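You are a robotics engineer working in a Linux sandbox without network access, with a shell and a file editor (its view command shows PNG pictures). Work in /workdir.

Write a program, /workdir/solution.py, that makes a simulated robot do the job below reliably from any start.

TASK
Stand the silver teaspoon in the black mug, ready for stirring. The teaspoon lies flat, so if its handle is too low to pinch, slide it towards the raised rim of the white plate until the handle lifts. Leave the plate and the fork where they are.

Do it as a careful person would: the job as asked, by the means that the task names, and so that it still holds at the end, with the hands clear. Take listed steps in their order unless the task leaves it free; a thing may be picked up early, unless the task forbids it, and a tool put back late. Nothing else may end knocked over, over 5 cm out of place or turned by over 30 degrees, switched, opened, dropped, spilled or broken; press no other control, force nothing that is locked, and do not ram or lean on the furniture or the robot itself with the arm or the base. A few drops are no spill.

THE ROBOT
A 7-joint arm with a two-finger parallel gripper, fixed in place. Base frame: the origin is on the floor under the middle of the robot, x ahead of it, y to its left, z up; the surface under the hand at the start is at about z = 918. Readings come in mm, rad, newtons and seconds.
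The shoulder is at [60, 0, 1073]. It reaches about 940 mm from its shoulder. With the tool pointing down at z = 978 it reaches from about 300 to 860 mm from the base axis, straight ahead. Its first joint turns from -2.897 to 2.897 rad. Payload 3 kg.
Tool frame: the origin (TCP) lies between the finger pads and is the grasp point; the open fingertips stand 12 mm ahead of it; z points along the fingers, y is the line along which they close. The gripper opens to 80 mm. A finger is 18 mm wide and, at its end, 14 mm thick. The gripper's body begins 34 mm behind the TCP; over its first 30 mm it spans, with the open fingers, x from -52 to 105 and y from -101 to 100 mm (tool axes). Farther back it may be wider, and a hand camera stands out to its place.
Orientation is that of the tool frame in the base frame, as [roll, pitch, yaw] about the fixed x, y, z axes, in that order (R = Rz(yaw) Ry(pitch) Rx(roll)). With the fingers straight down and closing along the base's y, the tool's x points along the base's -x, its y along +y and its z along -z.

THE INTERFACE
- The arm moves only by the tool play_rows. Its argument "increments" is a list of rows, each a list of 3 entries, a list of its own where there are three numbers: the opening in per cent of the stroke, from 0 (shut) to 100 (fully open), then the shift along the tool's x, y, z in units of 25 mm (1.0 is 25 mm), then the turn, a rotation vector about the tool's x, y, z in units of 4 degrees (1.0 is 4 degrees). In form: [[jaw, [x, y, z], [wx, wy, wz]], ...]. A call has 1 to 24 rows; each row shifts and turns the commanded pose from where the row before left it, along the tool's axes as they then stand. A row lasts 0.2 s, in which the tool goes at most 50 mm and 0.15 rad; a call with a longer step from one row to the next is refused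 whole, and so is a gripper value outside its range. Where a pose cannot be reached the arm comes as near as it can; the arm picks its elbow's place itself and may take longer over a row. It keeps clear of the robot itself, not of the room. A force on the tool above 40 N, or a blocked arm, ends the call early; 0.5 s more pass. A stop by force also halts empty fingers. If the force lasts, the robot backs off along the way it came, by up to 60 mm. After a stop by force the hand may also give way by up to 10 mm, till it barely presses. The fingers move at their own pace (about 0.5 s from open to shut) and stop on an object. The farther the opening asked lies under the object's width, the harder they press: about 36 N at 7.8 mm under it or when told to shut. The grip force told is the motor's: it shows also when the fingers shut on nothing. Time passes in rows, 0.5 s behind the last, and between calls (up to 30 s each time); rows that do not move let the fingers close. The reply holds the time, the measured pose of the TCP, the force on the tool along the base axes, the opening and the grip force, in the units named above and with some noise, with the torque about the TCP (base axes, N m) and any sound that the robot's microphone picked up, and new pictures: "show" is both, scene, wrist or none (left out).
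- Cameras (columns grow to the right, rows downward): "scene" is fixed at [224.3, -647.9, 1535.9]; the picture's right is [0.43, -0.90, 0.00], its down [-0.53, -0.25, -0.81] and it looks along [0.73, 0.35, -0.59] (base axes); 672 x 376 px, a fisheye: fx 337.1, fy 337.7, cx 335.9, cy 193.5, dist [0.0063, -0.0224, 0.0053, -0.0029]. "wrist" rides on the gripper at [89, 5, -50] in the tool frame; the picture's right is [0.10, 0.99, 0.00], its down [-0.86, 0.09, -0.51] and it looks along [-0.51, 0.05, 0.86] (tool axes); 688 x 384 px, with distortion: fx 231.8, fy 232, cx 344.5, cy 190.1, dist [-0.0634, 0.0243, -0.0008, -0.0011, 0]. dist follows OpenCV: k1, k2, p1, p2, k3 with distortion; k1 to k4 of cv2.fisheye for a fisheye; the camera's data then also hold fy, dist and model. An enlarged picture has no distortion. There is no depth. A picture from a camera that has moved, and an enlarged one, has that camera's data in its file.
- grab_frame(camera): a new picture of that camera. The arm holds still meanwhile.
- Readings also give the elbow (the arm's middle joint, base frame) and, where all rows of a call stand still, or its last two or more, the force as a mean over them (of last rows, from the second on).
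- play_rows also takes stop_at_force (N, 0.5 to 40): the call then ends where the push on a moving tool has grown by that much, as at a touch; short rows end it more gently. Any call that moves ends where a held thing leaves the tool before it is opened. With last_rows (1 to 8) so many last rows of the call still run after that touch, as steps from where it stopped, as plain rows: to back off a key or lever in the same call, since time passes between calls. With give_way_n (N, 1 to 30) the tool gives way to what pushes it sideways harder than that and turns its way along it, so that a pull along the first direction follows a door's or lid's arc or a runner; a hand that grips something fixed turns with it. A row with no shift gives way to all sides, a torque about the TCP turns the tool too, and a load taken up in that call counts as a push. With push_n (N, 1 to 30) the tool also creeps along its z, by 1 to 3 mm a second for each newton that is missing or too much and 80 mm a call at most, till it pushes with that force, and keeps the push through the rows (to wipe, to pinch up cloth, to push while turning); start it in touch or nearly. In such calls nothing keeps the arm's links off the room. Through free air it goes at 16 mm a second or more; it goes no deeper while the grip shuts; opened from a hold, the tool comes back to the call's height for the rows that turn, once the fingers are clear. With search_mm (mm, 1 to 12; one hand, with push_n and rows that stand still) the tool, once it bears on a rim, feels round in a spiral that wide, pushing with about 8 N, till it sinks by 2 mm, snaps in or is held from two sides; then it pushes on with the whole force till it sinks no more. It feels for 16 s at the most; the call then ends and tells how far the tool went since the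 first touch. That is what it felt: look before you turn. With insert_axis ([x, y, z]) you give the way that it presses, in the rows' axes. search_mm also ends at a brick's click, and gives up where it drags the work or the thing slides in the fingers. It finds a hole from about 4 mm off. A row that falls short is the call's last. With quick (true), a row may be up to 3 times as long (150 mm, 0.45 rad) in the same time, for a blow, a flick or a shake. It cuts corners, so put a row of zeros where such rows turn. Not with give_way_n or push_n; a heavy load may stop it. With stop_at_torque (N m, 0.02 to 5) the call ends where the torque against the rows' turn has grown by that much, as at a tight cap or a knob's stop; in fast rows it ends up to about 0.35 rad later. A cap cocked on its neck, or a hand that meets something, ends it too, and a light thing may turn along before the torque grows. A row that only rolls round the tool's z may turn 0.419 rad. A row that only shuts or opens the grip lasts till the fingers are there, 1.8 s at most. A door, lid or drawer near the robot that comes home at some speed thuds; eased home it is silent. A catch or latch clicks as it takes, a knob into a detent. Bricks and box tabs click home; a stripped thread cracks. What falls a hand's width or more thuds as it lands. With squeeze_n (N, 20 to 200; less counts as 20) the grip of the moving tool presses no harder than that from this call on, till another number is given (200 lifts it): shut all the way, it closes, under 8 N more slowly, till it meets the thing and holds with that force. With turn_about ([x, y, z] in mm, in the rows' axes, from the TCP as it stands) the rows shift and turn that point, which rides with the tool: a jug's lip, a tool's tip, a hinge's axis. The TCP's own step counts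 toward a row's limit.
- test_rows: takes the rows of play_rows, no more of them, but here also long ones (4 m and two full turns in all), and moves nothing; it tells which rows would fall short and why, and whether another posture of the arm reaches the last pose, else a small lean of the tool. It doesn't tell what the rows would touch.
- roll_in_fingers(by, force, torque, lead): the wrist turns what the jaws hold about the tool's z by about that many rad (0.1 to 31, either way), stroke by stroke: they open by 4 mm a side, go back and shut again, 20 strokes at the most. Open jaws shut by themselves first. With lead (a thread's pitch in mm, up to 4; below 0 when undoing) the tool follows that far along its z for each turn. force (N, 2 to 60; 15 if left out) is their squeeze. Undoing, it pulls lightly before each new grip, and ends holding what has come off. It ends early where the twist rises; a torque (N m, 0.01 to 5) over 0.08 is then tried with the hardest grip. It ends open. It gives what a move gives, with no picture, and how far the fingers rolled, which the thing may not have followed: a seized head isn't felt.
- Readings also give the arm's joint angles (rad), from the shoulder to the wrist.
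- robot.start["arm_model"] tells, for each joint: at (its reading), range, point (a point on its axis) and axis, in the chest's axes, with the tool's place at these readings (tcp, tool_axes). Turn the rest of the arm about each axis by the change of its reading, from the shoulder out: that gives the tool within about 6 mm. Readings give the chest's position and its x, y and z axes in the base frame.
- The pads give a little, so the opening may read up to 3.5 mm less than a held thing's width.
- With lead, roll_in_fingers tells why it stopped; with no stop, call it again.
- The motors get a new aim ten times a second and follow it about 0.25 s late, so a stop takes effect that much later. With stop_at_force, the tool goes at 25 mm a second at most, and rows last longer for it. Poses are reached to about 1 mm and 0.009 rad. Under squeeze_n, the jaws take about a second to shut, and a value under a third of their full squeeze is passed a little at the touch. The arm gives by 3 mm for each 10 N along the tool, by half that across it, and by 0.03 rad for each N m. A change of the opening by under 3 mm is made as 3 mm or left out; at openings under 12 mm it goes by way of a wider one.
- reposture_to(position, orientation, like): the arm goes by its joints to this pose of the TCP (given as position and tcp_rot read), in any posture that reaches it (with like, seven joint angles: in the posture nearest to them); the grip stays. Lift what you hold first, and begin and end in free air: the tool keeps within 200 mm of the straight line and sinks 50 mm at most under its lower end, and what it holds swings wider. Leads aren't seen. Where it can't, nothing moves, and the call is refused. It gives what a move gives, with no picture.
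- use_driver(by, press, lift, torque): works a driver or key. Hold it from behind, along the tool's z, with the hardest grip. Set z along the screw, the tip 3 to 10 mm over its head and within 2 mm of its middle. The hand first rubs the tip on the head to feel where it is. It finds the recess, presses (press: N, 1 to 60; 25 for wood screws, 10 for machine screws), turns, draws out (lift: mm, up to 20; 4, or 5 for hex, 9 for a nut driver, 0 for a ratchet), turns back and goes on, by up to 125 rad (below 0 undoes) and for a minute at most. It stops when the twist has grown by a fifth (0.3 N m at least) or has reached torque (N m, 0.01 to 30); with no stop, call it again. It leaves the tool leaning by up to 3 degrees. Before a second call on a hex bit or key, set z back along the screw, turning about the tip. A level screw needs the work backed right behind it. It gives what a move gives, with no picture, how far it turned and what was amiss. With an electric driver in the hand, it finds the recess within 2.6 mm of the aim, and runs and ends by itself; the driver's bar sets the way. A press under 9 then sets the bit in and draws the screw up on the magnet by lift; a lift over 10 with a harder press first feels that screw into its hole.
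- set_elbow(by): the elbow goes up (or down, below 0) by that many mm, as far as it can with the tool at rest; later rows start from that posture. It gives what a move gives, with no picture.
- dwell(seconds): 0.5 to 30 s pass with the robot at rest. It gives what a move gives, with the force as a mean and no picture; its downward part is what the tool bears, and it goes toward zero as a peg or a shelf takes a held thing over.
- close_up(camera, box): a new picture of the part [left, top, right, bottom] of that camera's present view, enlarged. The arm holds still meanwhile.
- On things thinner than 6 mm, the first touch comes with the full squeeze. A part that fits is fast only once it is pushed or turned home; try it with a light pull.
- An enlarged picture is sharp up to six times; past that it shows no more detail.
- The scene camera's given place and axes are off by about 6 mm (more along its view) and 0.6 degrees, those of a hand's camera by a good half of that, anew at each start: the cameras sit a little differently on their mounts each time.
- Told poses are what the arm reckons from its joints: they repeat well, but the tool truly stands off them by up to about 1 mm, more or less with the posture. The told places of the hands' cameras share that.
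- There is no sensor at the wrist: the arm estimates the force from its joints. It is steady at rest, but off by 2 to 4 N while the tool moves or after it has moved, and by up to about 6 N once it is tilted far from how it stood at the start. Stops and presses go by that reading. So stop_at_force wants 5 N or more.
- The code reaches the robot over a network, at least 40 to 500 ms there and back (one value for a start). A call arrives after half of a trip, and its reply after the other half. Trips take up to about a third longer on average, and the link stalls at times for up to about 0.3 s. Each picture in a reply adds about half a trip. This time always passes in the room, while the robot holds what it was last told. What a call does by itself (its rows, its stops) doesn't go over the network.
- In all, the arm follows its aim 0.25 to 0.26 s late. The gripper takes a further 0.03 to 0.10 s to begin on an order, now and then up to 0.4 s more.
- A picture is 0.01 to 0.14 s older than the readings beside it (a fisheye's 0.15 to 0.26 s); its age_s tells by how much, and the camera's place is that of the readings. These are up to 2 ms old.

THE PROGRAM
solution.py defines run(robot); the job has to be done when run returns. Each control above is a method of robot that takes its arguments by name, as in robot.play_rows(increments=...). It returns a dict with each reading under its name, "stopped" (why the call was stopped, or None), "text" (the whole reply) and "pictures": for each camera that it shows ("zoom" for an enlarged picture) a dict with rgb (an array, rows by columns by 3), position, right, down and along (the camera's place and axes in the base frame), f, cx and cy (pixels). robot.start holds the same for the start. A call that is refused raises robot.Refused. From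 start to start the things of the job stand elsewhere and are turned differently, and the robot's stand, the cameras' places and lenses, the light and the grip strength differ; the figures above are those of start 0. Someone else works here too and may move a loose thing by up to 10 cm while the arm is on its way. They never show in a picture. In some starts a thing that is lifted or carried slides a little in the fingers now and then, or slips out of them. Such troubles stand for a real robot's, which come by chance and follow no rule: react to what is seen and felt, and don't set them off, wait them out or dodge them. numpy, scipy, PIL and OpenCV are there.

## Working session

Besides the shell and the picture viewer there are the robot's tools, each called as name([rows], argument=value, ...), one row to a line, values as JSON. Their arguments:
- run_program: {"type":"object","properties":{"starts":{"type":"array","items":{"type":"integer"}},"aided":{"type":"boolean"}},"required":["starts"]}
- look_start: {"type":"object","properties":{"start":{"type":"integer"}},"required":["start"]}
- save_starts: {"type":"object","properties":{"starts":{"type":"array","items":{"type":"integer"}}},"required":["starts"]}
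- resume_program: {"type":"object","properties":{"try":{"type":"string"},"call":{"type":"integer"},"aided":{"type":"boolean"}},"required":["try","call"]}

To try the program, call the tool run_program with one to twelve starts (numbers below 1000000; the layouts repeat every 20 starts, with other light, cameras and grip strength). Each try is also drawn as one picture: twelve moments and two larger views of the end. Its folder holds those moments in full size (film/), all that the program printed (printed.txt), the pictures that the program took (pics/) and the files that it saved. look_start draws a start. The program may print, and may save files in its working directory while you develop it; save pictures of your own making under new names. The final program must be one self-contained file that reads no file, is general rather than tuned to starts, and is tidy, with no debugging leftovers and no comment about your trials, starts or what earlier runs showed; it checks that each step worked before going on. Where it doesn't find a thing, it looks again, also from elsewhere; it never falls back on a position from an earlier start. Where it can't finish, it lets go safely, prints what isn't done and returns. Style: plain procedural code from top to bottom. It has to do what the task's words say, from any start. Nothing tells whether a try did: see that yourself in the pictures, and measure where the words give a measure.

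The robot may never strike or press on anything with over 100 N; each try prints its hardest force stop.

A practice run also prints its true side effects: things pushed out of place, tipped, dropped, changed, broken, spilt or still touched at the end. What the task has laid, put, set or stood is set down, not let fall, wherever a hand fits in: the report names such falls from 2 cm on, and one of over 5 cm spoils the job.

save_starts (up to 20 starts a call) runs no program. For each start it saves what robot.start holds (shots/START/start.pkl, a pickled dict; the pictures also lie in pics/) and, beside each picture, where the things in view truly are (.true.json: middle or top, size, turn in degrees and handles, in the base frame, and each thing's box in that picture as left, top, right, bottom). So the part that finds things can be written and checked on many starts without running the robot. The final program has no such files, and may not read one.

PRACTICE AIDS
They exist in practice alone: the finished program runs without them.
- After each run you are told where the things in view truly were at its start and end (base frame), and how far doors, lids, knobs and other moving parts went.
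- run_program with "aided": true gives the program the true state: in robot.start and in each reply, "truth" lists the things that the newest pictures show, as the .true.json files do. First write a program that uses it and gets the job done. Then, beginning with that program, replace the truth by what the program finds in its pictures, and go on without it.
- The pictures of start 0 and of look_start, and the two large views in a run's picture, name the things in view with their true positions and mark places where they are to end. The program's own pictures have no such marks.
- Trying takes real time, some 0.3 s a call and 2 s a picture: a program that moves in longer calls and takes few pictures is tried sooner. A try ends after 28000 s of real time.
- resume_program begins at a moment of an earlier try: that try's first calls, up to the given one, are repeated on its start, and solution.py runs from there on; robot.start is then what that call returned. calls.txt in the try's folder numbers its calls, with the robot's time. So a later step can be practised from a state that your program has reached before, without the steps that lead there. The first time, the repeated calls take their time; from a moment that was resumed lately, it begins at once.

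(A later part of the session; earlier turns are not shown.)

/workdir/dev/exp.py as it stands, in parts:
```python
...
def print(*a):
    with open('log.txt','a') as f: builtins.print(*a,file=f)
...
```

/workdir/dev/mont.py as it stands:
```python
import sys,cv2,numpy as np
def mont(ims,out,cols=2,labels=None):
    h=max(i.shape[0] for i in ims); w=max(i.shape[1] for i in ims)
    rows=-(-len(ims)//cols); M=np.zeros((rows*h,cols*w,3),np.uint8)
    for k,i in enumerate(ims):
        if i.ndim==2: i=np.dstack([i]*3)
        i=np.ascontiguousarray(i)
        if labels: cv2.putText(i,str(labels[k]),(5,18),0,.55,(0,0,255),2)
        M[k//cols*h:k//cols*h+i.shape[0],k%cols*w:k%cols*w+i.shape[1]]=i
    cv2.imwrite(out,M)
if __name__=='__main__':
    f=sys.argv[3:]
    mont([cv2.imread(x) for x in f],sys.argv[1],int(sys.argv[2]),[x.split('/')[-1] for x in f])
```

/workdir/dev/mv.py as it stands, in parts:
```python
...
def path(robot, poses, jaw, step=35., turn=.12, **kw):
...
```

run_program(starts=[90,91,92,93,94,95,96,97,98,99], aided=false)

```text
start 90: the program ran to its end; ended at 343 s after 169 calls; force stops 0; side effects: none; picture: runs/023_start90/film.png
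truly, at the start (base frame, mm): teaspoon middle [642.0, -402.0, 934.0], turned -5.0 degrees; mug middle [708.0, 73.0, 968.0], turned 113.0 degrees; side plate middle [642.0, -402.0, 930.0], turned -5.0 degrees
truly, at the end (base frame, mm): teaspoon middle [732.0, 69.0, 991.0], turned -147.0 degrees; mug middle [708.0, 73.0, 968.0], turned 113.0 degrees; side plate middle [642.0, -402.0, 930.0], turned -5.0 degrees; rice cooker lever middle [879.0, 46.0, 970.0], turned to 0.0 degrees (shut 0.0, open 12.0); third corner drawer middle [676.0, 23.0, 774.0], slid to 0.0 (shut 0.0, open 380.0); rice cooker lid middle [971.0, 68.0, 1066.0], turned -5.0 degrees
truly, parts that move: rice cooker lever turns from 0 (shut) to 12 (open) degrees: 0 at the start, 0 to 0 on the way, 0 at the end; third corner drawer slides from 0 (shut) to 380 (open) mm: 0 at the start, 0 to 0 on the way, 0 at the end; second corner drawer slides from 0 (shut) to 380 (open) mm: 0 at the start, 0 to 0 on the way, 0 at the end
The teaspoon stands in the mug.

start 91: the program ran to its end; ended at 125 s after 57 calls; force stops 0; side effects: none; picture: runs/023_start91/film.png
truly, at the start (base frame, mm): teaspoon middle [505.0, 108.0, 929.0], turned 1.0 degrees; mug middle [420.0, 527.0, 963.0], turned -4.0 degrees; side plate middle [505.0, 108.0, 925.0], turned 1.0 degrees
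truly, at the end (base frame, mm): teaspoon middle [412.0, 549.0, 987.0], turned -112.0 degrees; mug middle [420.0, 527.0, 963.0], turned -4.0 degrees; side plate middle [505.0, 108.0, 925.0], turned 1.0 degrees
truly, parts that move: second corner drawer slides from 0 (shut) to 380 (open) mm: 0 at the start, 0 to 0 on the way, 0 at the end
The teaspoon stands in the mug.

start 92: the program ran to its end; ended at 226 s after 115 calls; force stops 0; side effects: none; picture: runs/023_start92/film.png
truly, at the start (base frame, mm): teaspoon middle [555.0, 194.0, 925.0], turned -5.0 degrees; mug middle [520.0, 446.0, 959.0], turned -18.0 degrees; side plate middle [555.0, 194.0, 921.0], turned -5.0 degrees
truly, at the end (base frame, mm): teaspoon middle [514.0, 469.0, 982.0], turned -125.0 degrees; mug middle [520.0, 446.0, 959.0], turned -18.0 degrees; side plate middle [555.0, 194.0, 921.0], turned -5.0 degrees; second corner drawer middle [528.0, 377.0, 765.0], slid to 0.0 (shut 0.0, open 380.0)
truly, parts that move: second corner drawer slides from 0 (shut) to 380 (open) mm: 0 at the start, 0 to 0 on the way, 0 at the end
The teaspoon stands in the mug.

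start 93: the program ran to its end; ended at 154 s after 71 calls; force stops 0; side effects: none; picture: runs/023_start93/film.png
truly, at the start (base frame, mm): teaspoon middle [432.0, 290.0, 930.0], turned 6.0 degrees; mug middle [306.0, 532.0, 964.0], turned -78.0 degrees; side plate middle [432.0, 290.0, 926.0], turned 6.0 degrees
truly, at the end (base frame, mm): teaspoon middle [309.0, 569.0, 987.0], turned -106.0 degrees; mug middle [306.0, 532.0, 964.0], turned -78.0 degrees; side plate middle [432.0, 290.0, 926.0], turned 6.0 degrees
truly, parts that move: second corner drawer slides from 0 (shut) to 380 (open) mm: 0 at the start, 0 to 0 on the way, 0 at the end
The teaspoon stands in the mug.

start 94: the program ran to its end; ended at 102 s after 56 calls; force stops 0; side effects: none; picture: runs/023_start94/film.png
truly, at the start (base frame, mm): teaspoon middle [522.0, 177.0, 930.0], turned -4.0 degrees; mug middle [516.0, 488.0, 964.0], turned 126.0 degrees; side plate middle [522.0, 177.0, 927.0], turned -4.0 degrees
truly, at the end (base frame, mm): teaspoon middle [544.0, 486.0, 988.0], turned -145.0 degrees; mug middle [516.0, 488.0, 964.0], turned 126.0 degrees; side plate middle [522.0, 177.0, 927.0], turned -4.0 degrees
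truly, parts that move: rice cooker lever turns from 0 (shut) to 12 (open) degrees: 0 at the start, 0 to 0 on the way, 0 at the end
The teaspoon stands in the mug.

start 95: the program ran to its end; ended at 130 s after 55 calls; force stops 0; side effects: none; picture: runs/023_start95/film.png
truly, at the start (base frame, mm): teaspoon middle [489.0, 198.0, 931.0], turned 5.0 degrees; mug middle [568.0, 463.0, 966.0], turned -111.0 degrees; side plate middle [489.0, 198.0, 928.0], turned 5.0 degrees; fork middle [547.0, -4.0, 929.0], turned -3.0 degrees
truly, at the end (base frame, mm): teaspoon middle [592.0, 493.0, 989.0], turned -148.0 degrees; mug middle [568.0, 463.0, 966.0], turned -111.0 degrees; side plate middle [489.0, 198.0, 928.0], turned 5.0 degrees
truly, parts that move: second corner drawer slides from 0 (shut) to 380 (open) mm: 0 at the start, 0 to 0 on the way, 0 at the end
The teaspoon stands in the mug.

start 96: the program ran to its end; ended at 132 s after 56 calls; force stops 0; side effects: none; picture: runs/023_start96/film.png
truly, at the start (base frame, mm): teaspoon middle [495.0, 42.0, 922.0], turned -6.0 degrees; mug middle [518.0, 482.0, 956.0], turned -3.0 degrees; side plate middle [495.0, 42.0, 919.0], turned -6.0 degrees
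truly, at the end (base frame, mm): teaspoon middle [515.0, 498.0, 979.0], turned -134.0 degrees; mug middle [518.0, 482.0, 956.0], turned -3.0 degrees; side plate middle [495.0, 42.0, 919.0], turned -6.0 degrees
truly, parts that move: second corner drawer slides from 0 (shut) to 380 (open) mm: 0 at the start, 0 to 0 on the way, 0 at the end; first corner drawer slides from 0 (shut) to 380 (open) mm: 0 at the start, 0 to 0 on the way, 0 at the end; rice cooker lever turns from 0 (shut) to 12 (open) degrees: 0 at the start, 0 to 0 on the way, 0 at the end; third corner drawer slides from 0 (shut) to 380 (open) mm: 0 at the start, 0 to 0 on the way, 0 at the end
The teaspoon stands in the mug.

start 97: the program ran to its end; ended at 145 s after 65 calls; force stops 0; side effects: none; picture: runs/023_start97/film.png
truly, at the start (base frame, mm): teaspoon middle [490.0, 405.0, 919.0], turned 0.0 degrees; mug middle [414.0, 747.0, 953.0], turned -148.0 degrees; side plate middle [490.0, 405.0, 915.0], turned 0.0 degrees
truly, at the end (base frame, mm): teaspoon middle [441.0, 773.0, 975.0], turned -126.0 degrees; mug middle [414.0, 747.0, 953.0], turned -148.0 degrees; side plate middle [490.0, 405.0, 915.0], turned 0.0 degrees
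truly, parts that move: rice cooker lever turns from 0 (shut) to 12 (open) degrees: 0 at the start, 0 to 0 on the way, 0 at the end
The teaspoon stands in the mug.

start 98: the program ran to its end; ended at 151 s after 79 calls; force stops 0; side effects: none; picture: runs/023_start98/film.png
truly, at the start (base frame, mm): teaspoon middle [622.0, 196.0, 922.0], turned -6.0 degrees; mug middle [714.0, 441.0, 957.0], turned 178.0 degrees; side plate middle [622.0, 196.0, 919.0], turned -6.0 degrees; fork middle [569.0, -14.0, 920.0], turned -23.0 degrees
truly, at the end (base frame, mm): teaspoon middle [752.0, 448.0, 980.0], turned -160.0 degrees; mug middle [714.0, 441.0, 957.0], turned 178.0 degrees; side plate middle [622.0, 196.0, 919.0], turned -6.0 degrees; second corner drawer middle [546.0, 385.0, 762.0], slid to 0.0 (shut 0.0, open 380.0); rice cooker plug middle [907.0, 531.0, 920.0], turned 117.0 degrees
truly, parts that move: first corner drawer slides from 0 (shut) to 380 (open) mm: 0 at the start, 0 to 0 on the way, 0 at the end; second corner drawer slides from 0 (shut) to 380 (open) mm: 0 at the start, 0 to 0 on the way, 0 at the end; rice cooker lever turns from 0 (shut) to 12 (open) degrees: 0 at the start, 0 to 0 on the way, 0 at the end
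The teaspoon stands in the mug.

start 99: the program ran to its end; ended at 110 s after 57 calls; force stops 0; side effects: none; picture: runs/023_start99/film.png
truly, at the start (base frame, mm): teaspoon middle [607.0, -447.0, 927.0], turned -7.0 degrees; mug middle [718.0, 34.0, 961.0], turned 16.0 degrees; side plate middle [607.0, -447.0, 924.0], turned -7.0 degrees
truly, at the end (base frame, mm): teaspoon middle [717.0, 42.0, 984.0], turned -148.0 degrees; mug middle [718.0, 34.0, 961.0], turned 16.0 degrees; side plate middle [607.0, -447.0, 924.0], turned -7.0 degrees; rice cooker lever middle [874.0, 109.0, 964.0], turned to 0.0 degrees (shut 0.0, open 12.0); third corner drawer middle [671.0, 93.0, 767.0], slid to 0.0 (shut 0.0, open 380.0); rice cooker lid middle [968.0, 127.0, 1059.0], turned -7.0 degrees; rice cooker pot middle [968.0, 127.0, 993.0], turned -7.0 degrees
truly, parts that move: rice cooker lever turns from 0 (shut) to 12 (open) degrees: 0 at the start, 0 to 0 on the way, 0 at the end; third corner drawer slides from 0 (shut) to 380 (open) mm: 0 at the start, 0 to 0 on the way, 0 at the end; second corner drawer slides from 0 (shut) to 380 (open) mm: 0 at the start, 0 to 0 on the way, 0 at the end; first corner drawer slides from 0 (shut) to 380 (open) mm: 0 at the start, 0 to 0 on the way, 0 at the end
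The teaspoon stands in the mug.
```

```bash
cd /workdir && python - <<'E'
import glob,cv2,sys
sys.path.insert(0,'dev')
from mont import mont
ims=[];lab=[]
for d in sorted(glob.glob('runs/02[23]_start*')):
    f=sorted(glob.glob(d+'/pics/*_wrist.png'))[-1]
    im=cv2.imread(f)[80:320,220:470]
    ims.append(im);lab.append(d[-2:])
    print(d,len(glob.glob(d+'/pics/*.png')))
mont(ims,'/tmp/ends.png',5,lab)
E
ls runs/023_start90/pics | grep png | tr '\n' ' '; cat runs/023_start90/pics/$(ls runs/023_start90/pics | grep json | head -1)
```

```text
runs/022_start80 23
runs/022_start81 23
runs/022_start82 23
runs/022_start83 27
runs/022_start84 32
runs/022_start85 23
runs/022_start86 23
runs/022_start87 23
runs/022_start88 23
runs/022_start89 28
runs/023_start90 61
runs/023_start91 23
runs/023_start92 43
runs/023_start93 28
runs/023_start94 23
runs/023_start95 23
runs/023_start96 23
runs/023_start97 27
runs/023_start98 32
runs/023_start99 23
000_scene.png 000_wrist.png 002_wrist.png 005_wrist.png 007_wrist.png 010_wrist.png 012_wrist.png 015_wrist.png 016_zoom.png 018_wrist.png 019_zoom.png 024_wrist.png 036_wrist.png 037_zoom.png 039_wrist.png 041_zoom.png 047_wrist.png 056_wrist.png 057_zoom.png 060_wrist.png 061_zoom.png 065_wrist.png 075_wrist.png 076_zoom.png 079_wrist.png 080_zoom.png 084_wrist.png 094_wrist.png 095_zoom.png 097_wrist.png 098_zoom.png 103_wrist.png 108_wrist.png 116_wrist.png 118_wrist.png 119_zoom.png 121_wrist.png 122_zoom.png 126_wrist.png 140_wrist.png 141_zoom.png 144_wrist.png 145_zoom.png 148_wrist.png 155_wrist.png 156_zoom.png 158_wrist.png 159_zoom.png 164_wrist.png 171_wrist.png 172_zoom.png 174_wrist.png 175_zoom.png 180_wrist.png 184_wrist.png 188_wrist.png 190_wrist.png 193_wrist.png 200_wrist.png 202_wrist.png 204_wrist.png {"position": [224.5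, -496.3, 1541.8], "right": [0.6328, -0.7743, 0.0], "down": [-0.0412, -0.0336, -0.9986], "along": [0.7733, 0.6319, -0.0532], "f": 334.4, "cx": 343.8, "cy": 193.1, "fy": 335.0, "dist": [0.023, -0.0049, 0.0062, -0.0018], "model": "fisheye", "age_s": 0.218}
```

View /tmp/ends.png

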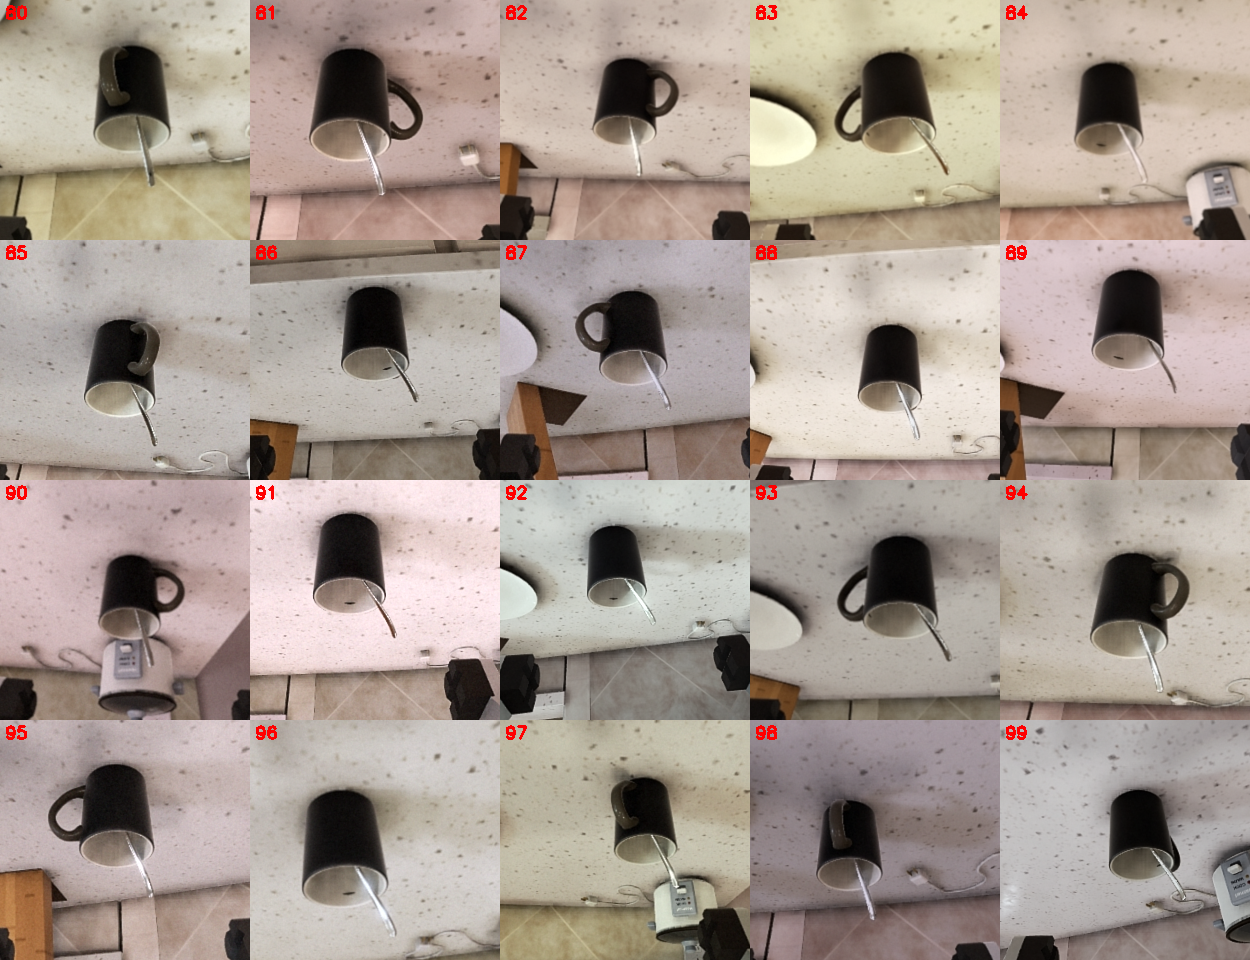

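View /workdir/runs/023_start90/film.png

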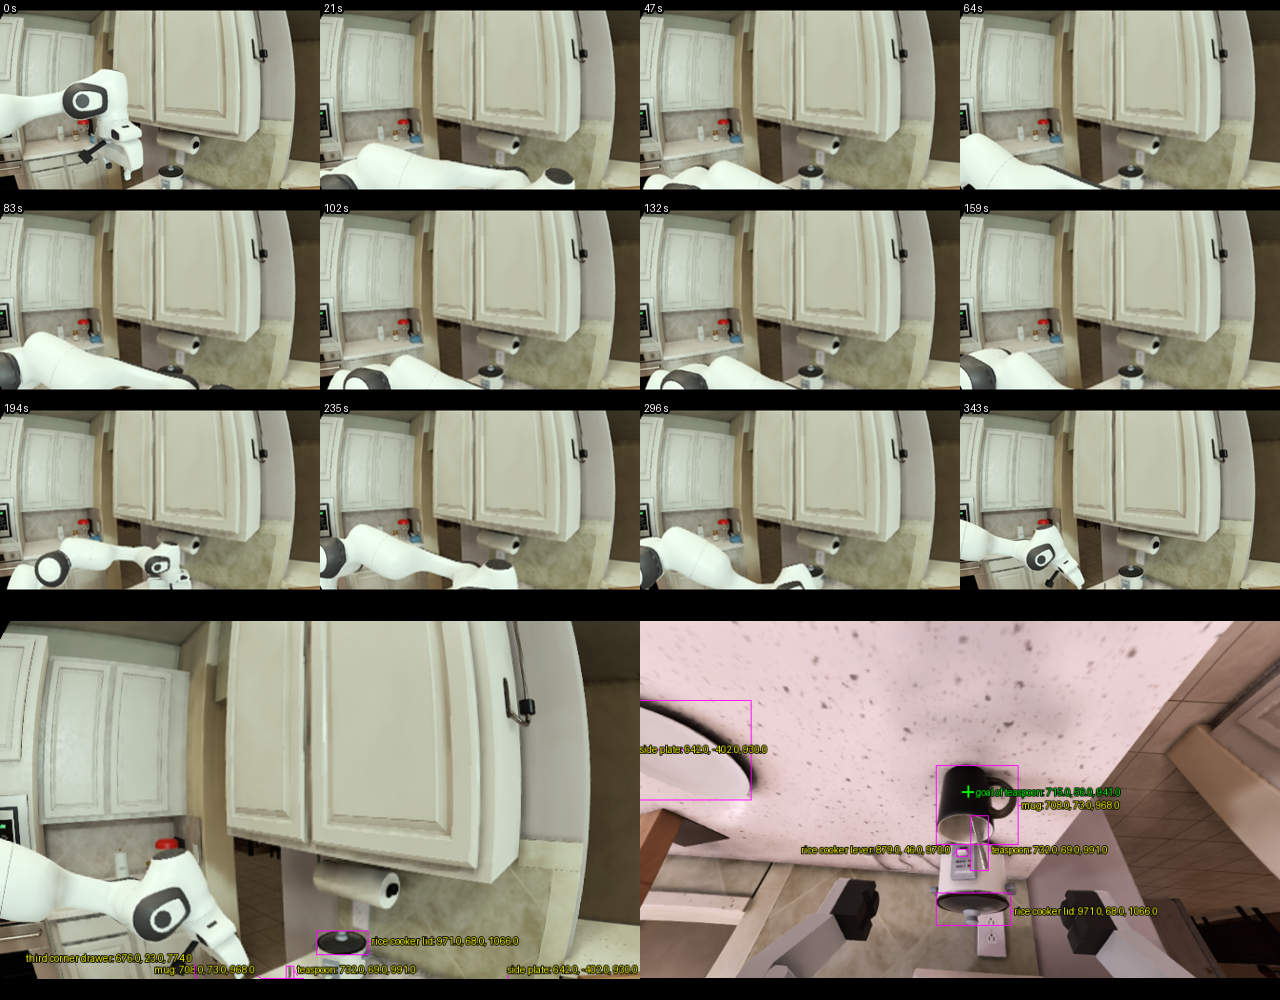

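```bash
cd /workdir && cat > dev/strip.py <<'E'
import glob,cv2,sys
sys.path.insert(0,'dev')
from mont import mont
ims=[];lab=[]
for s in sys.argv[2:]:
    d=sorted(glob.glob(f'runs/*_start{s}'))[-1]
    fs=sorted(glob.glob(d+'/pics/*_wrist.png'))[6:-3]
    for f in fs:
        ims.append(cv2.resize(cv2.imread(f)[:,130:560],None,fx=.5,fy=.5,interpolation=cv2.INTER_AREA));lab.append(s+':'+f.split('/')[-1][:3])
mont(ims,sys.argv[1],7,lab)
E
python dev/strip.py /tmp/a.png 90; python dev/strip.py /tmp/b.png 92 98;  python dev/strip.py /tmp/c.png 83 84;  python dev/strip.py /tmp/d.png 89 93 97
```

```text
(no output)
```

View /tmp/a.png

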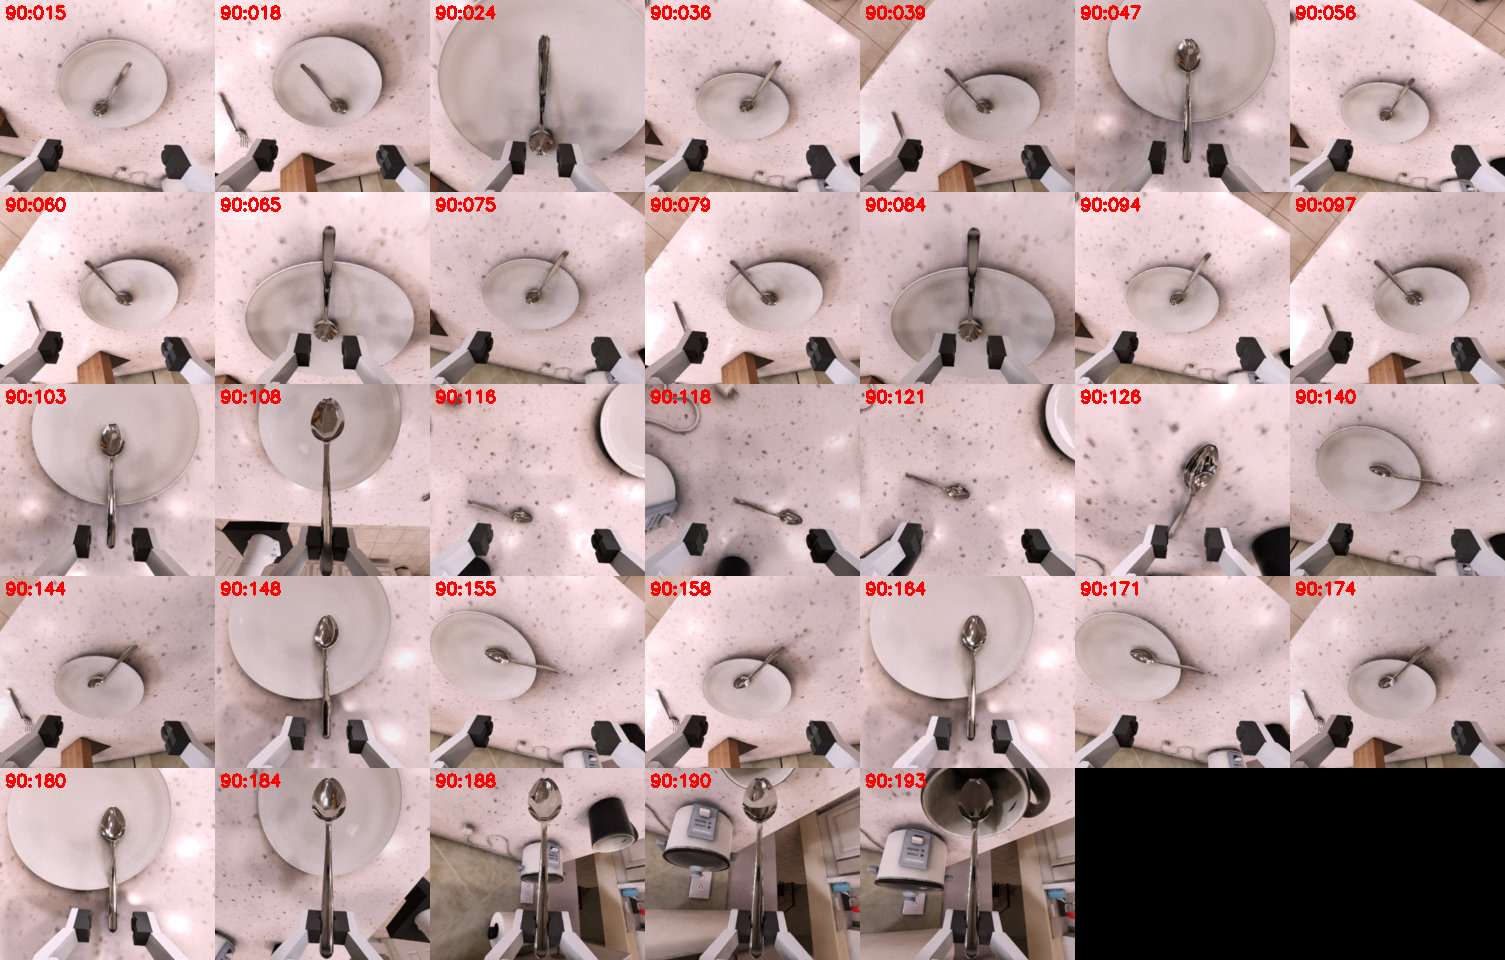

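View /tmp/b.png

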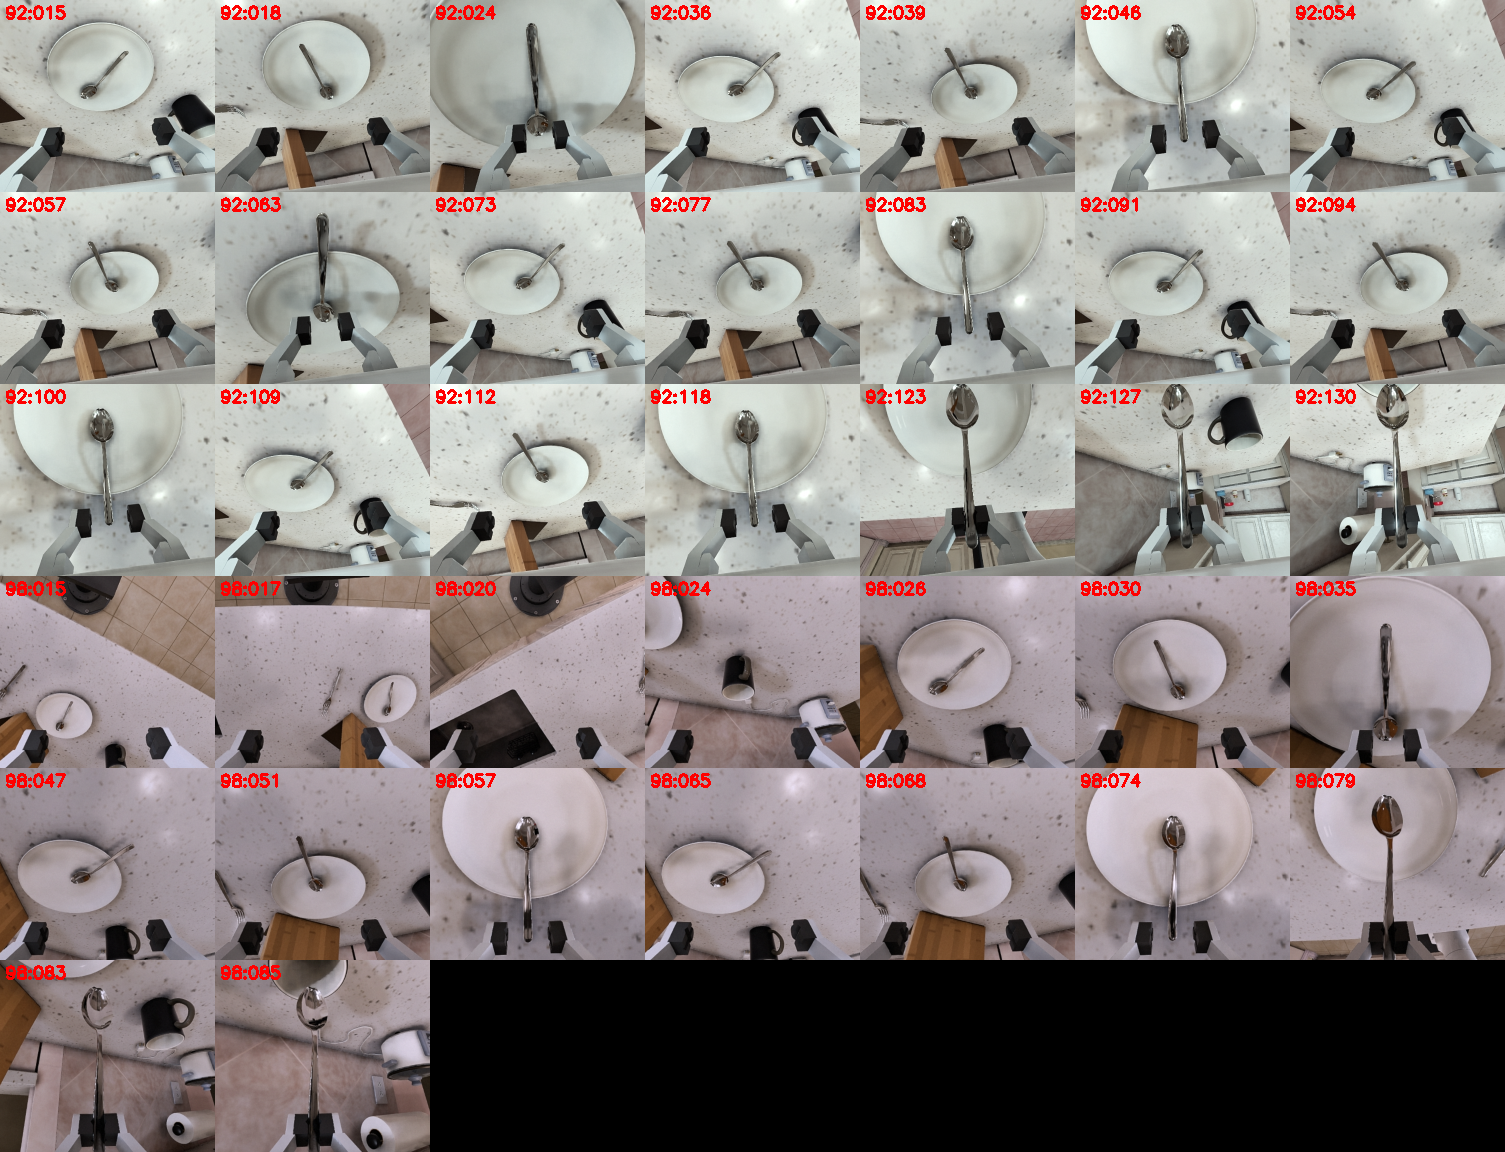

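View /tmp/c.png

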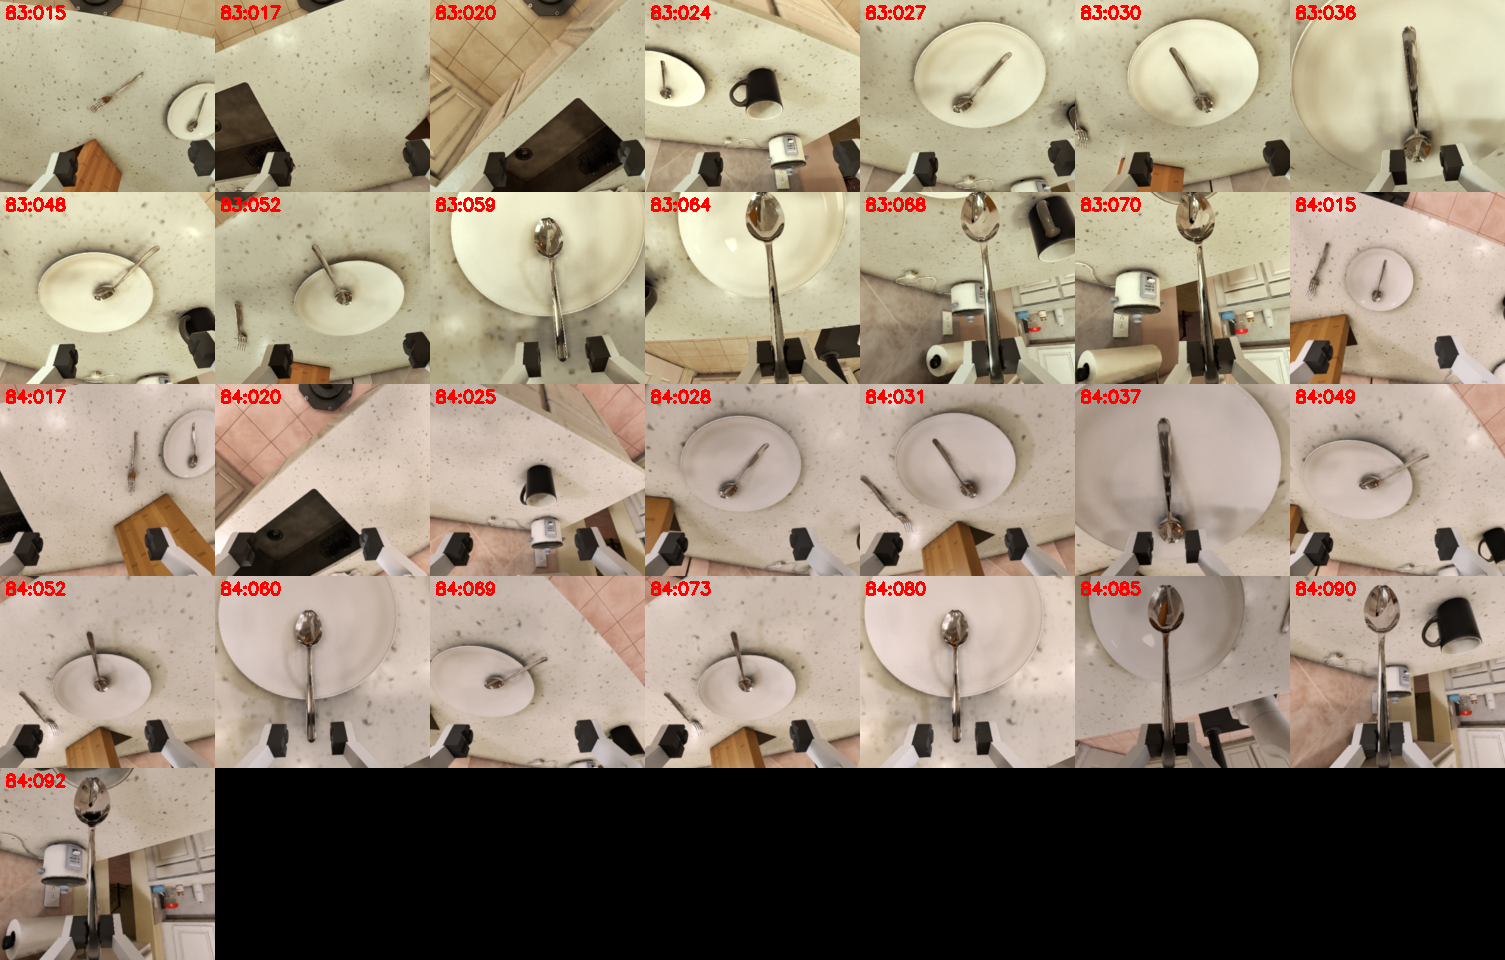

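View /tmp/d.png

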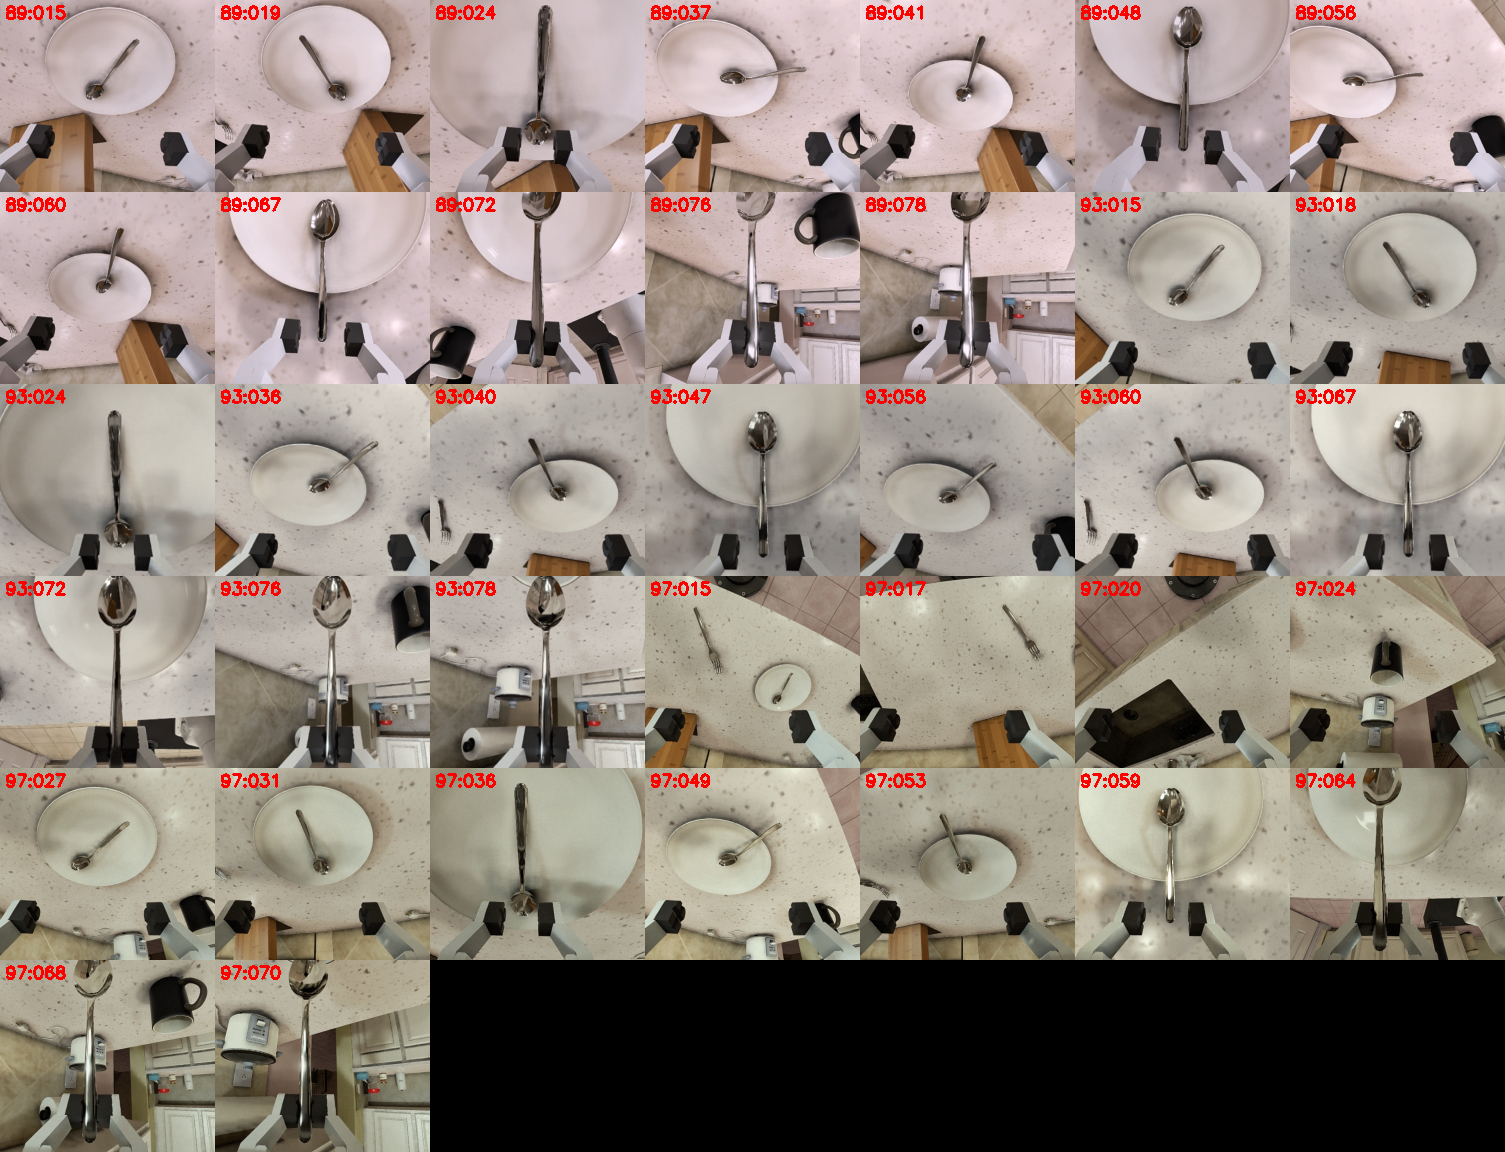

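run_program(starts=[1200,2301,3402,4503,5604,6705,7806,8907,9008,10109,11210,12311], aided=false)

```text
start 1200: the program ran to its end; ended at 131 s after 58 calls; force stops 0; side effects: none; picture: runs/024_start1200/film.png
truly, at the start (base frame, mm): teaspoon middle [419.0, 458.0, 931.0], turned 3.0 degrees; mug middle [581.0, 629.0, 965.0], turned -167.0 degrees; side plate middle [419.0, 458.0, 928.0], turned 3.0 degrees; fork middle [431.0, 248.0, 929.0], turned -17.0 degrees
truly, at the end (base frame, mm): teaspoon middle [619.0, 639.0, 988.0], turned -164.0 degrees; mug middle [581.0, 629.0, 965.0], turned -167.0 degrees; side plate middle [419.0, 458.0, 928.0], turned 3.0 degrees; rice cooker lever middle [592.0, 971.0, 968.0], turned to 0.0 degrees (shut 0.0, open 12.0); second corner drawer middle [415.0, 491.0, 771.0], slid to 0.0 (shut 0.0, open 380.0); rice cooker plug middle [778.0, 727.0, 929.0], turned 109.0 degrees; rice cooker lid middle [681.0, 1005.0, 1063.0], turned 3.0 degrees
truly, parts that move: second corner drawer slides from 0 (shut) to 380 (open) mm: 0 at the start, 0 to 0 on the way, 0 at the end; first corner drawer slides from 0 (shut) to 380 (open) mm: 0 at the start, 0 to 0 on the way, 0 at the end; rice cooker lever turns from 0 (shut) to 12 (open) degrees: 0 at the start, 0 to 0 on the way, 0 at the end
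The teaspoon stands in the mug.

start 2301: the program ran to its end; ended at 107 s after 56 calls; force stops 0; side effects: none; picture: runs/024_start2301/film.png
truly, at the start (base frame, mm): teaspoon middle [501.0, 179.0, 924.0], turned 7.0 degrees; mug middle [599.0, 647.0, 958.0], turned 79.0 degrees; side plate middle [501.0, 179.0, 921.0], turned 7.0 degrees; fork middle [488.0, -113.0, 922.0], turned 38.0 degrees; bamboo stand middle [767.0, 197.0, 1019.0], turned -8.0 degrees
truly, at the end (base frame, mm): teaspoon middle [614.0, 640.0, 981.0], turned -152.0 degrees; mug middle [599.0, 647.0, 958.0], turned 79.0 degrees; side plate middle [501.0, 179.0, 921.0], turned 7.0 degrees; rice cooker lever middle [601.0, 1001.0, 961.0], turned to 0.0 degrees (shut 0.0, open 12.0); rice cooker plug middle [778.0, 794.0, 922.0], turned 114.0 degrees
truly, parts that move: second corner drawer slides from 0 (shut) to 380 (open) mm: 0 at the start, 0 to 0 on the way, 0 at the end; rice cooker lever turns from 0 (shut) to 12 (open) degrees: 0 at the start, 0 to 0 on the way, 0 at the end
The teaspoon stands in the mug.

start 3402: the program ran to its end; ended at 106 s after 56 calls; force stops 0; side effects: none; picture: runs/024_start3402/film.png
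truly, at the start (base frame, mm): teaspoon middle [421.0, 202.0, 924.0], turned -1.0 degrees; mug middle [543.0, 504.0, 958.0], turned 120.0 degrees; side plate middle [421.0, 202.0, 921.0], turned -1.0 degrees; fork middle [419.0, -21.0, 923.0], turned 38.0 degrees
truly, at the end (base frame, mm): teaspoon middle [572.0, 496.0, 982.0], turned -164.0 degrees; mug middle [543.0, 504.0, 958.0], turned 120.0 degrees; side plate middle [421.0, 202.0, 921.0], turned -1.0 degrees; second corner drawer middle [518.0, 381.0, 764.0], slid to 0.0 (shut 0.0, open 380.0)
truly, parts that move: second corner drawer slides from 0 (shut) to 380 (open) mm: 0 at the start, 0 to 0 on the way, 0 at the end; first corner drawer slides from 0 (shut) to 380 (open) mm: 0 at the start, 0 to 0 on the way, 0 at the end; rice cooker lever turns from 0 (shut) to 12 (open) degrees: 0 at the start, 0 to 0 on the way, 0 at the end
The teaspoon stands in the mug.

start 4503: the program ran to its end; ended at 135 s after 65 calls; force stops 0; side effects: none; picture: runs/024_start4503/film.png
truly, at the start (base frame, mm): teaspoon middle [451.0, 505.0, 930.0], turned 5.0 degrees; mug middle [360.0, 705.0, 965.0], turned -74.0 degrees; side plate middle [451.0, 505.0, 927.0], turned 5.0 degrees
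truly, at the end (base frame, mm): teaspoon middle [364.0, 741.0, 987.0], turned -114.0 degrees; mug middle [360.0, 705.0, 965.0], turned -74.0 degrees; side plate middle [451.0, 505.0, 927.0], turned 5.0 degrees
truly, parts that move: second corner drawer slides from 0 (shut) to 380 (open) mm: 0 at the start, 0 to 0 on the way, 0 at the end; rice cooker lever turns from 0 (shut) to 12 (open) degrees: 0 at the start, 0 to 0 on the way, 0 at the end; third corner drawer slides from 0 (shut) to 380 (open) mm: 0 at the start, 0 to 0 on the way, 0 at the end
The teaspoon stands in the mug.

start 5604: the program ran to its end; ended at 210 s after 108 calls; force stops 0; side effects: none; picture: runs/024_start5604/film.png
truly, at the start (base frame, mm): teaspoon middle [441.0, 211.0, 937.0], turned 4.0 degrees; mug middle [366.0, 686.0, 971.0], turned -17.0 degrees; side plate middle [441.0, 211.0, 934.0], turned 4.0 degrees
truly, at the end (base frame, mm): teaspoon middle [361.0, 709.0, 994.0], turned -125.0 degrees; mug middle [366.0, 686.0, 971.0], turned -17.0 degrees; side plate middle [441.0, 212.0, 934.0], turned 4.0 degrees
truly, parts that move: rice cooker lever turns from 0 (shut) to 12 (open) degrees: 0 at the start, 0 to 0 on the way, 0 at the end
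The teaspoon stands in the mug.

start 6705: the program ran to its end; ended at 114 s after 57 calls; force stops 0; side effects: none; picture: runs/024_start6705/film.png
truly, at the start (base frame, mm): teaspoon middle [510.0, 143.0, 919.0], turned -6.0 degrees; mug middle [465.0, 492.0, 953.0], turned 147.0 degrees; side plate middle [510.0, 143.0, 916.0], turned -6.0 degrees; fork middle [428.0, -129.0, 917.0], turned 48.0 degrees; bamboo stand middle [761.0, -49.0, 1022.0], turned 33.0 degrees
truly, at the end (base frame, mm): teaspoon middle [494.0, 498.0, 976.0], turned -136.0 degrees; mug middle [465.0, 492.0, 953.0], turned 147.0 degrees; side plate middle [510.0, 143.0, 916.0], turned -6.0 degrees
truly, parts that move: second corner drawer slides from 0 (shut) to 380 (open) mm: 0 at the start, 0 to 0 on the way, 0 at the end; rice cooker lever turns from 0 (shut) to 12 (open) degrees: 0 at the start, 0 to 0 on the way, 0 at the end
The teaspoon stands in the mug.

start 7806: the program ran to its end; ended at 106 s after 56 calls; force stops 0; side effects: none; picture: runs/024_start7806/film.png
truly, at the start (base frame, mm): teaspoon middle [464.0, 244.0, 934.0], turned 6.0 degrees; mug middle [274.0, 625.0, 969.0], turned 30.0 degrees; side plate middle [464.0, 244.0, 931.0], turned 6.0 degrees
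truly, at the end (base frame, mm): teaspoon middle [263.0, 638.0, 992.0], turned -105.0 degrees; mug middle [274.0, 625.0, 969.0], turned 30.0 degrees; side plate middle [463.0, 244.0, 931.0], turned 6.0 degrees
truly, parts that move: first corner drawer slides from 0 (shut) to 380 (open) mm: 0 at the start, 0 to 0 on the way, 0 at the end; second corner drawer slides from 0 (shut) to 380 (open) mm: 0 at the start, 0 to 0 on the way, 0 at the end
The teaspoon stands in the mug.

start 8907: the program ran to its end; ended at 123 s after 56 calls; force stops 0; side effects: none; picture: runs/024_start8907/film.png
truly, at the start (base frame, mm): teaspoon middle [463.0, 150.0, 936.0], turned 1.0 degrees; mug middle [458.0, 379.0, 970.0], turned -134.0 degrees; side plate middle [463.0, 150.0, 933.0], turned 1.0 degrees; bamboo stand middle [735.0, 137.0, 1028.0], turned 52.0 degrees; fork middle [443.0, -152.0, 933.0], turned -10.0 degrees
truly, at the end (base frame, mm): teaspoon middle [487.0, 406.0, 994.0], turned -136.0 degrees; mug middle [458.0, 379.0, 970.0], turned -134.0 degrees; side plate middle [463.0, 150.0, 933.0], turned 1.0 degrees
truly, parts that move: second corner drawer slides from 0 (shut) to 380 (open) mm: 0 at the start, 0 to 0 on the way, 0 at the end
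The teaspoon stands in the mug.

start 9008: the program ran to its end; ended at 105 s after 57 calls; force stops 0; side effects: none; picture: runs/024_start9008/film.png
truly, at the start (base frame, mm): teaspoon middle [443.0, 255.0, 930.0], turned 3.0 degrees; mug middle [434.0, 589.0, 964.0], turned 28.0 degrees; side plate middle [443.0, 255.0, 926.0], turned 3.0 degrees
truly, at the end (base frame, mm): teaspoon middle [433.0, 597.0, 987.0], turned -133.0 degrees; mug middle [434.0, 589.0, 964.0], turned 28.0 degrees; side plate middle [443.0, 255.0, 926.0], turned 3.0 degrees
truly, parts that move: second corner drawer slides from 0 (shut) to 380 (open) mm: 0 at the start, 0 to 0 on the way, 0 at the end; first corner drawer slides from 0 (shut) to 380 (open) mm: 0 at the start, 0 to 0 on the way, 0 at the end; rice cooker lever turns from 0 (shut) to 12 (open) degrees: 0 at the start, 0 to 0 on the way, 0 at the end
The teaspoon stands in the mug.

start 10109: the program ran to its end; ended at 119 s after 56 calls; force stops 0; side effects: none; picture: runs/024_start10109/film.png
truly, at the start (base frame, mm): teaspoon middle [504.0, 26.0, 921.0], turned 0.0 degrees; mug middle [423.0, 353.0, 955.0], turned -27.0 degrees; side plate middle [504.0, 26.0, 917.0], turned 0.0 degrees
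truly, at the end (base frame, mm): teaspoon middle [417.0, 379.0, 978.0], turned -119.0 degrees; mug middle [423.0, 353.0, 955.0], turned -27.0 degrees; side plate middle [504.0, 26.0, 917.0], turned 0.0 degrees
truly, parts that move: first corner drawer slides from 0 (shut) to 380 (open) mm: 0 at the start, 0 to 0 on the way, 0 at the end; second corner drawer slides from 0 (shut) to 380 (open) mm: 0 at the start, 0 to 0 on the way, 0 at the end
The teaspoon stands in the mug.

start 11210: the program ran to its end; ended at 132 s after 57 calls; force stops 0; side effects: none; picture: runs/024_start11210/film.png
truly, at the start (base frame, mm): teaspoon middle [642.0, -402.0, 934.0], turned -5.0 degrees; mug middle [708.0, 73.0, 968.0], turned 113.0 degrees; side plate middle [642.0, -402.0, 930.0], turned -5.0 degrees
truly, at the end (base frame, mm): teaspoon middle [732.0, 69.0, 991.0], turned -146.0 degrees; mug middle [708.0, 73.0, 968.0], turned 113.0 degrees; side plate middle [642.0, -402.0, 930.0], turned -5.0 degrees; rice cooker lever middle [879.0, 46.0, 970.0], turned to 0.0 degrees (shut 0.0, open 12.0); third corner drawer middle [676.0, 23.0, 774.0], slid to 0.0 (shut 0.0, open 380.0); rice cooker lid middle [971.0, 68.0, 1066.0], turned -5.0 degrees; rice cooker pot middle [971.0, 68.0, 1000.0], turned -5.0 degrees; rice cooker middle [967.0, 67.0, 981.0], turned -77.0 degrees
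truly, parts that move: rice cooker lever turns from 0 (shut) to 12 (open) degrees: 0 at the start, 0 to 0 on the way, 0 at the end; third corner drawer slides from 0 (shut) to 380 (open) mm: 0 at the start, 0 to 0 on the way, 0 at the end; second corner drawer slides from 0 (shut) to 380 (open) mm: 0 at the start, 0 to 0 on the way, 0 at the end
The teaspoon stands in the mug.

start 12311: the program ran to its end; ended at 108 s after 56 calls; force stops 0; side effects: none; picture: runs/024_start12311/film.png
truly, at the start (base frame, mm): teaspoon middle [505.0, 108.0, 929.0], turned 1.0 degrees; mug middle [420.0, 527.0, 963.0], turned -4.0 degrees; side plate middle [505.0, 108.0, 925.0], turned 1.0 degrees; bamboo stand middle [835.0, 76.0, 1021.0], turned -47.0 degrees
truly, at the end (base frame, mm): teaspoon middle [416.0, 545.0, 986.0], turned -130.0 degrees; mug middle [420.0, 527.0, 963.0], turned -4.0 degrees; side plate middle [505.0, 108.0, 925.0], turned 1.0 degrees
truly, parts that move: second corner drawer slides from 0 (shut) to 380 (open) mm: 0 at the start, 0 to 0 on the way, 0 at the end
The teaspoon stands in the mug.
```

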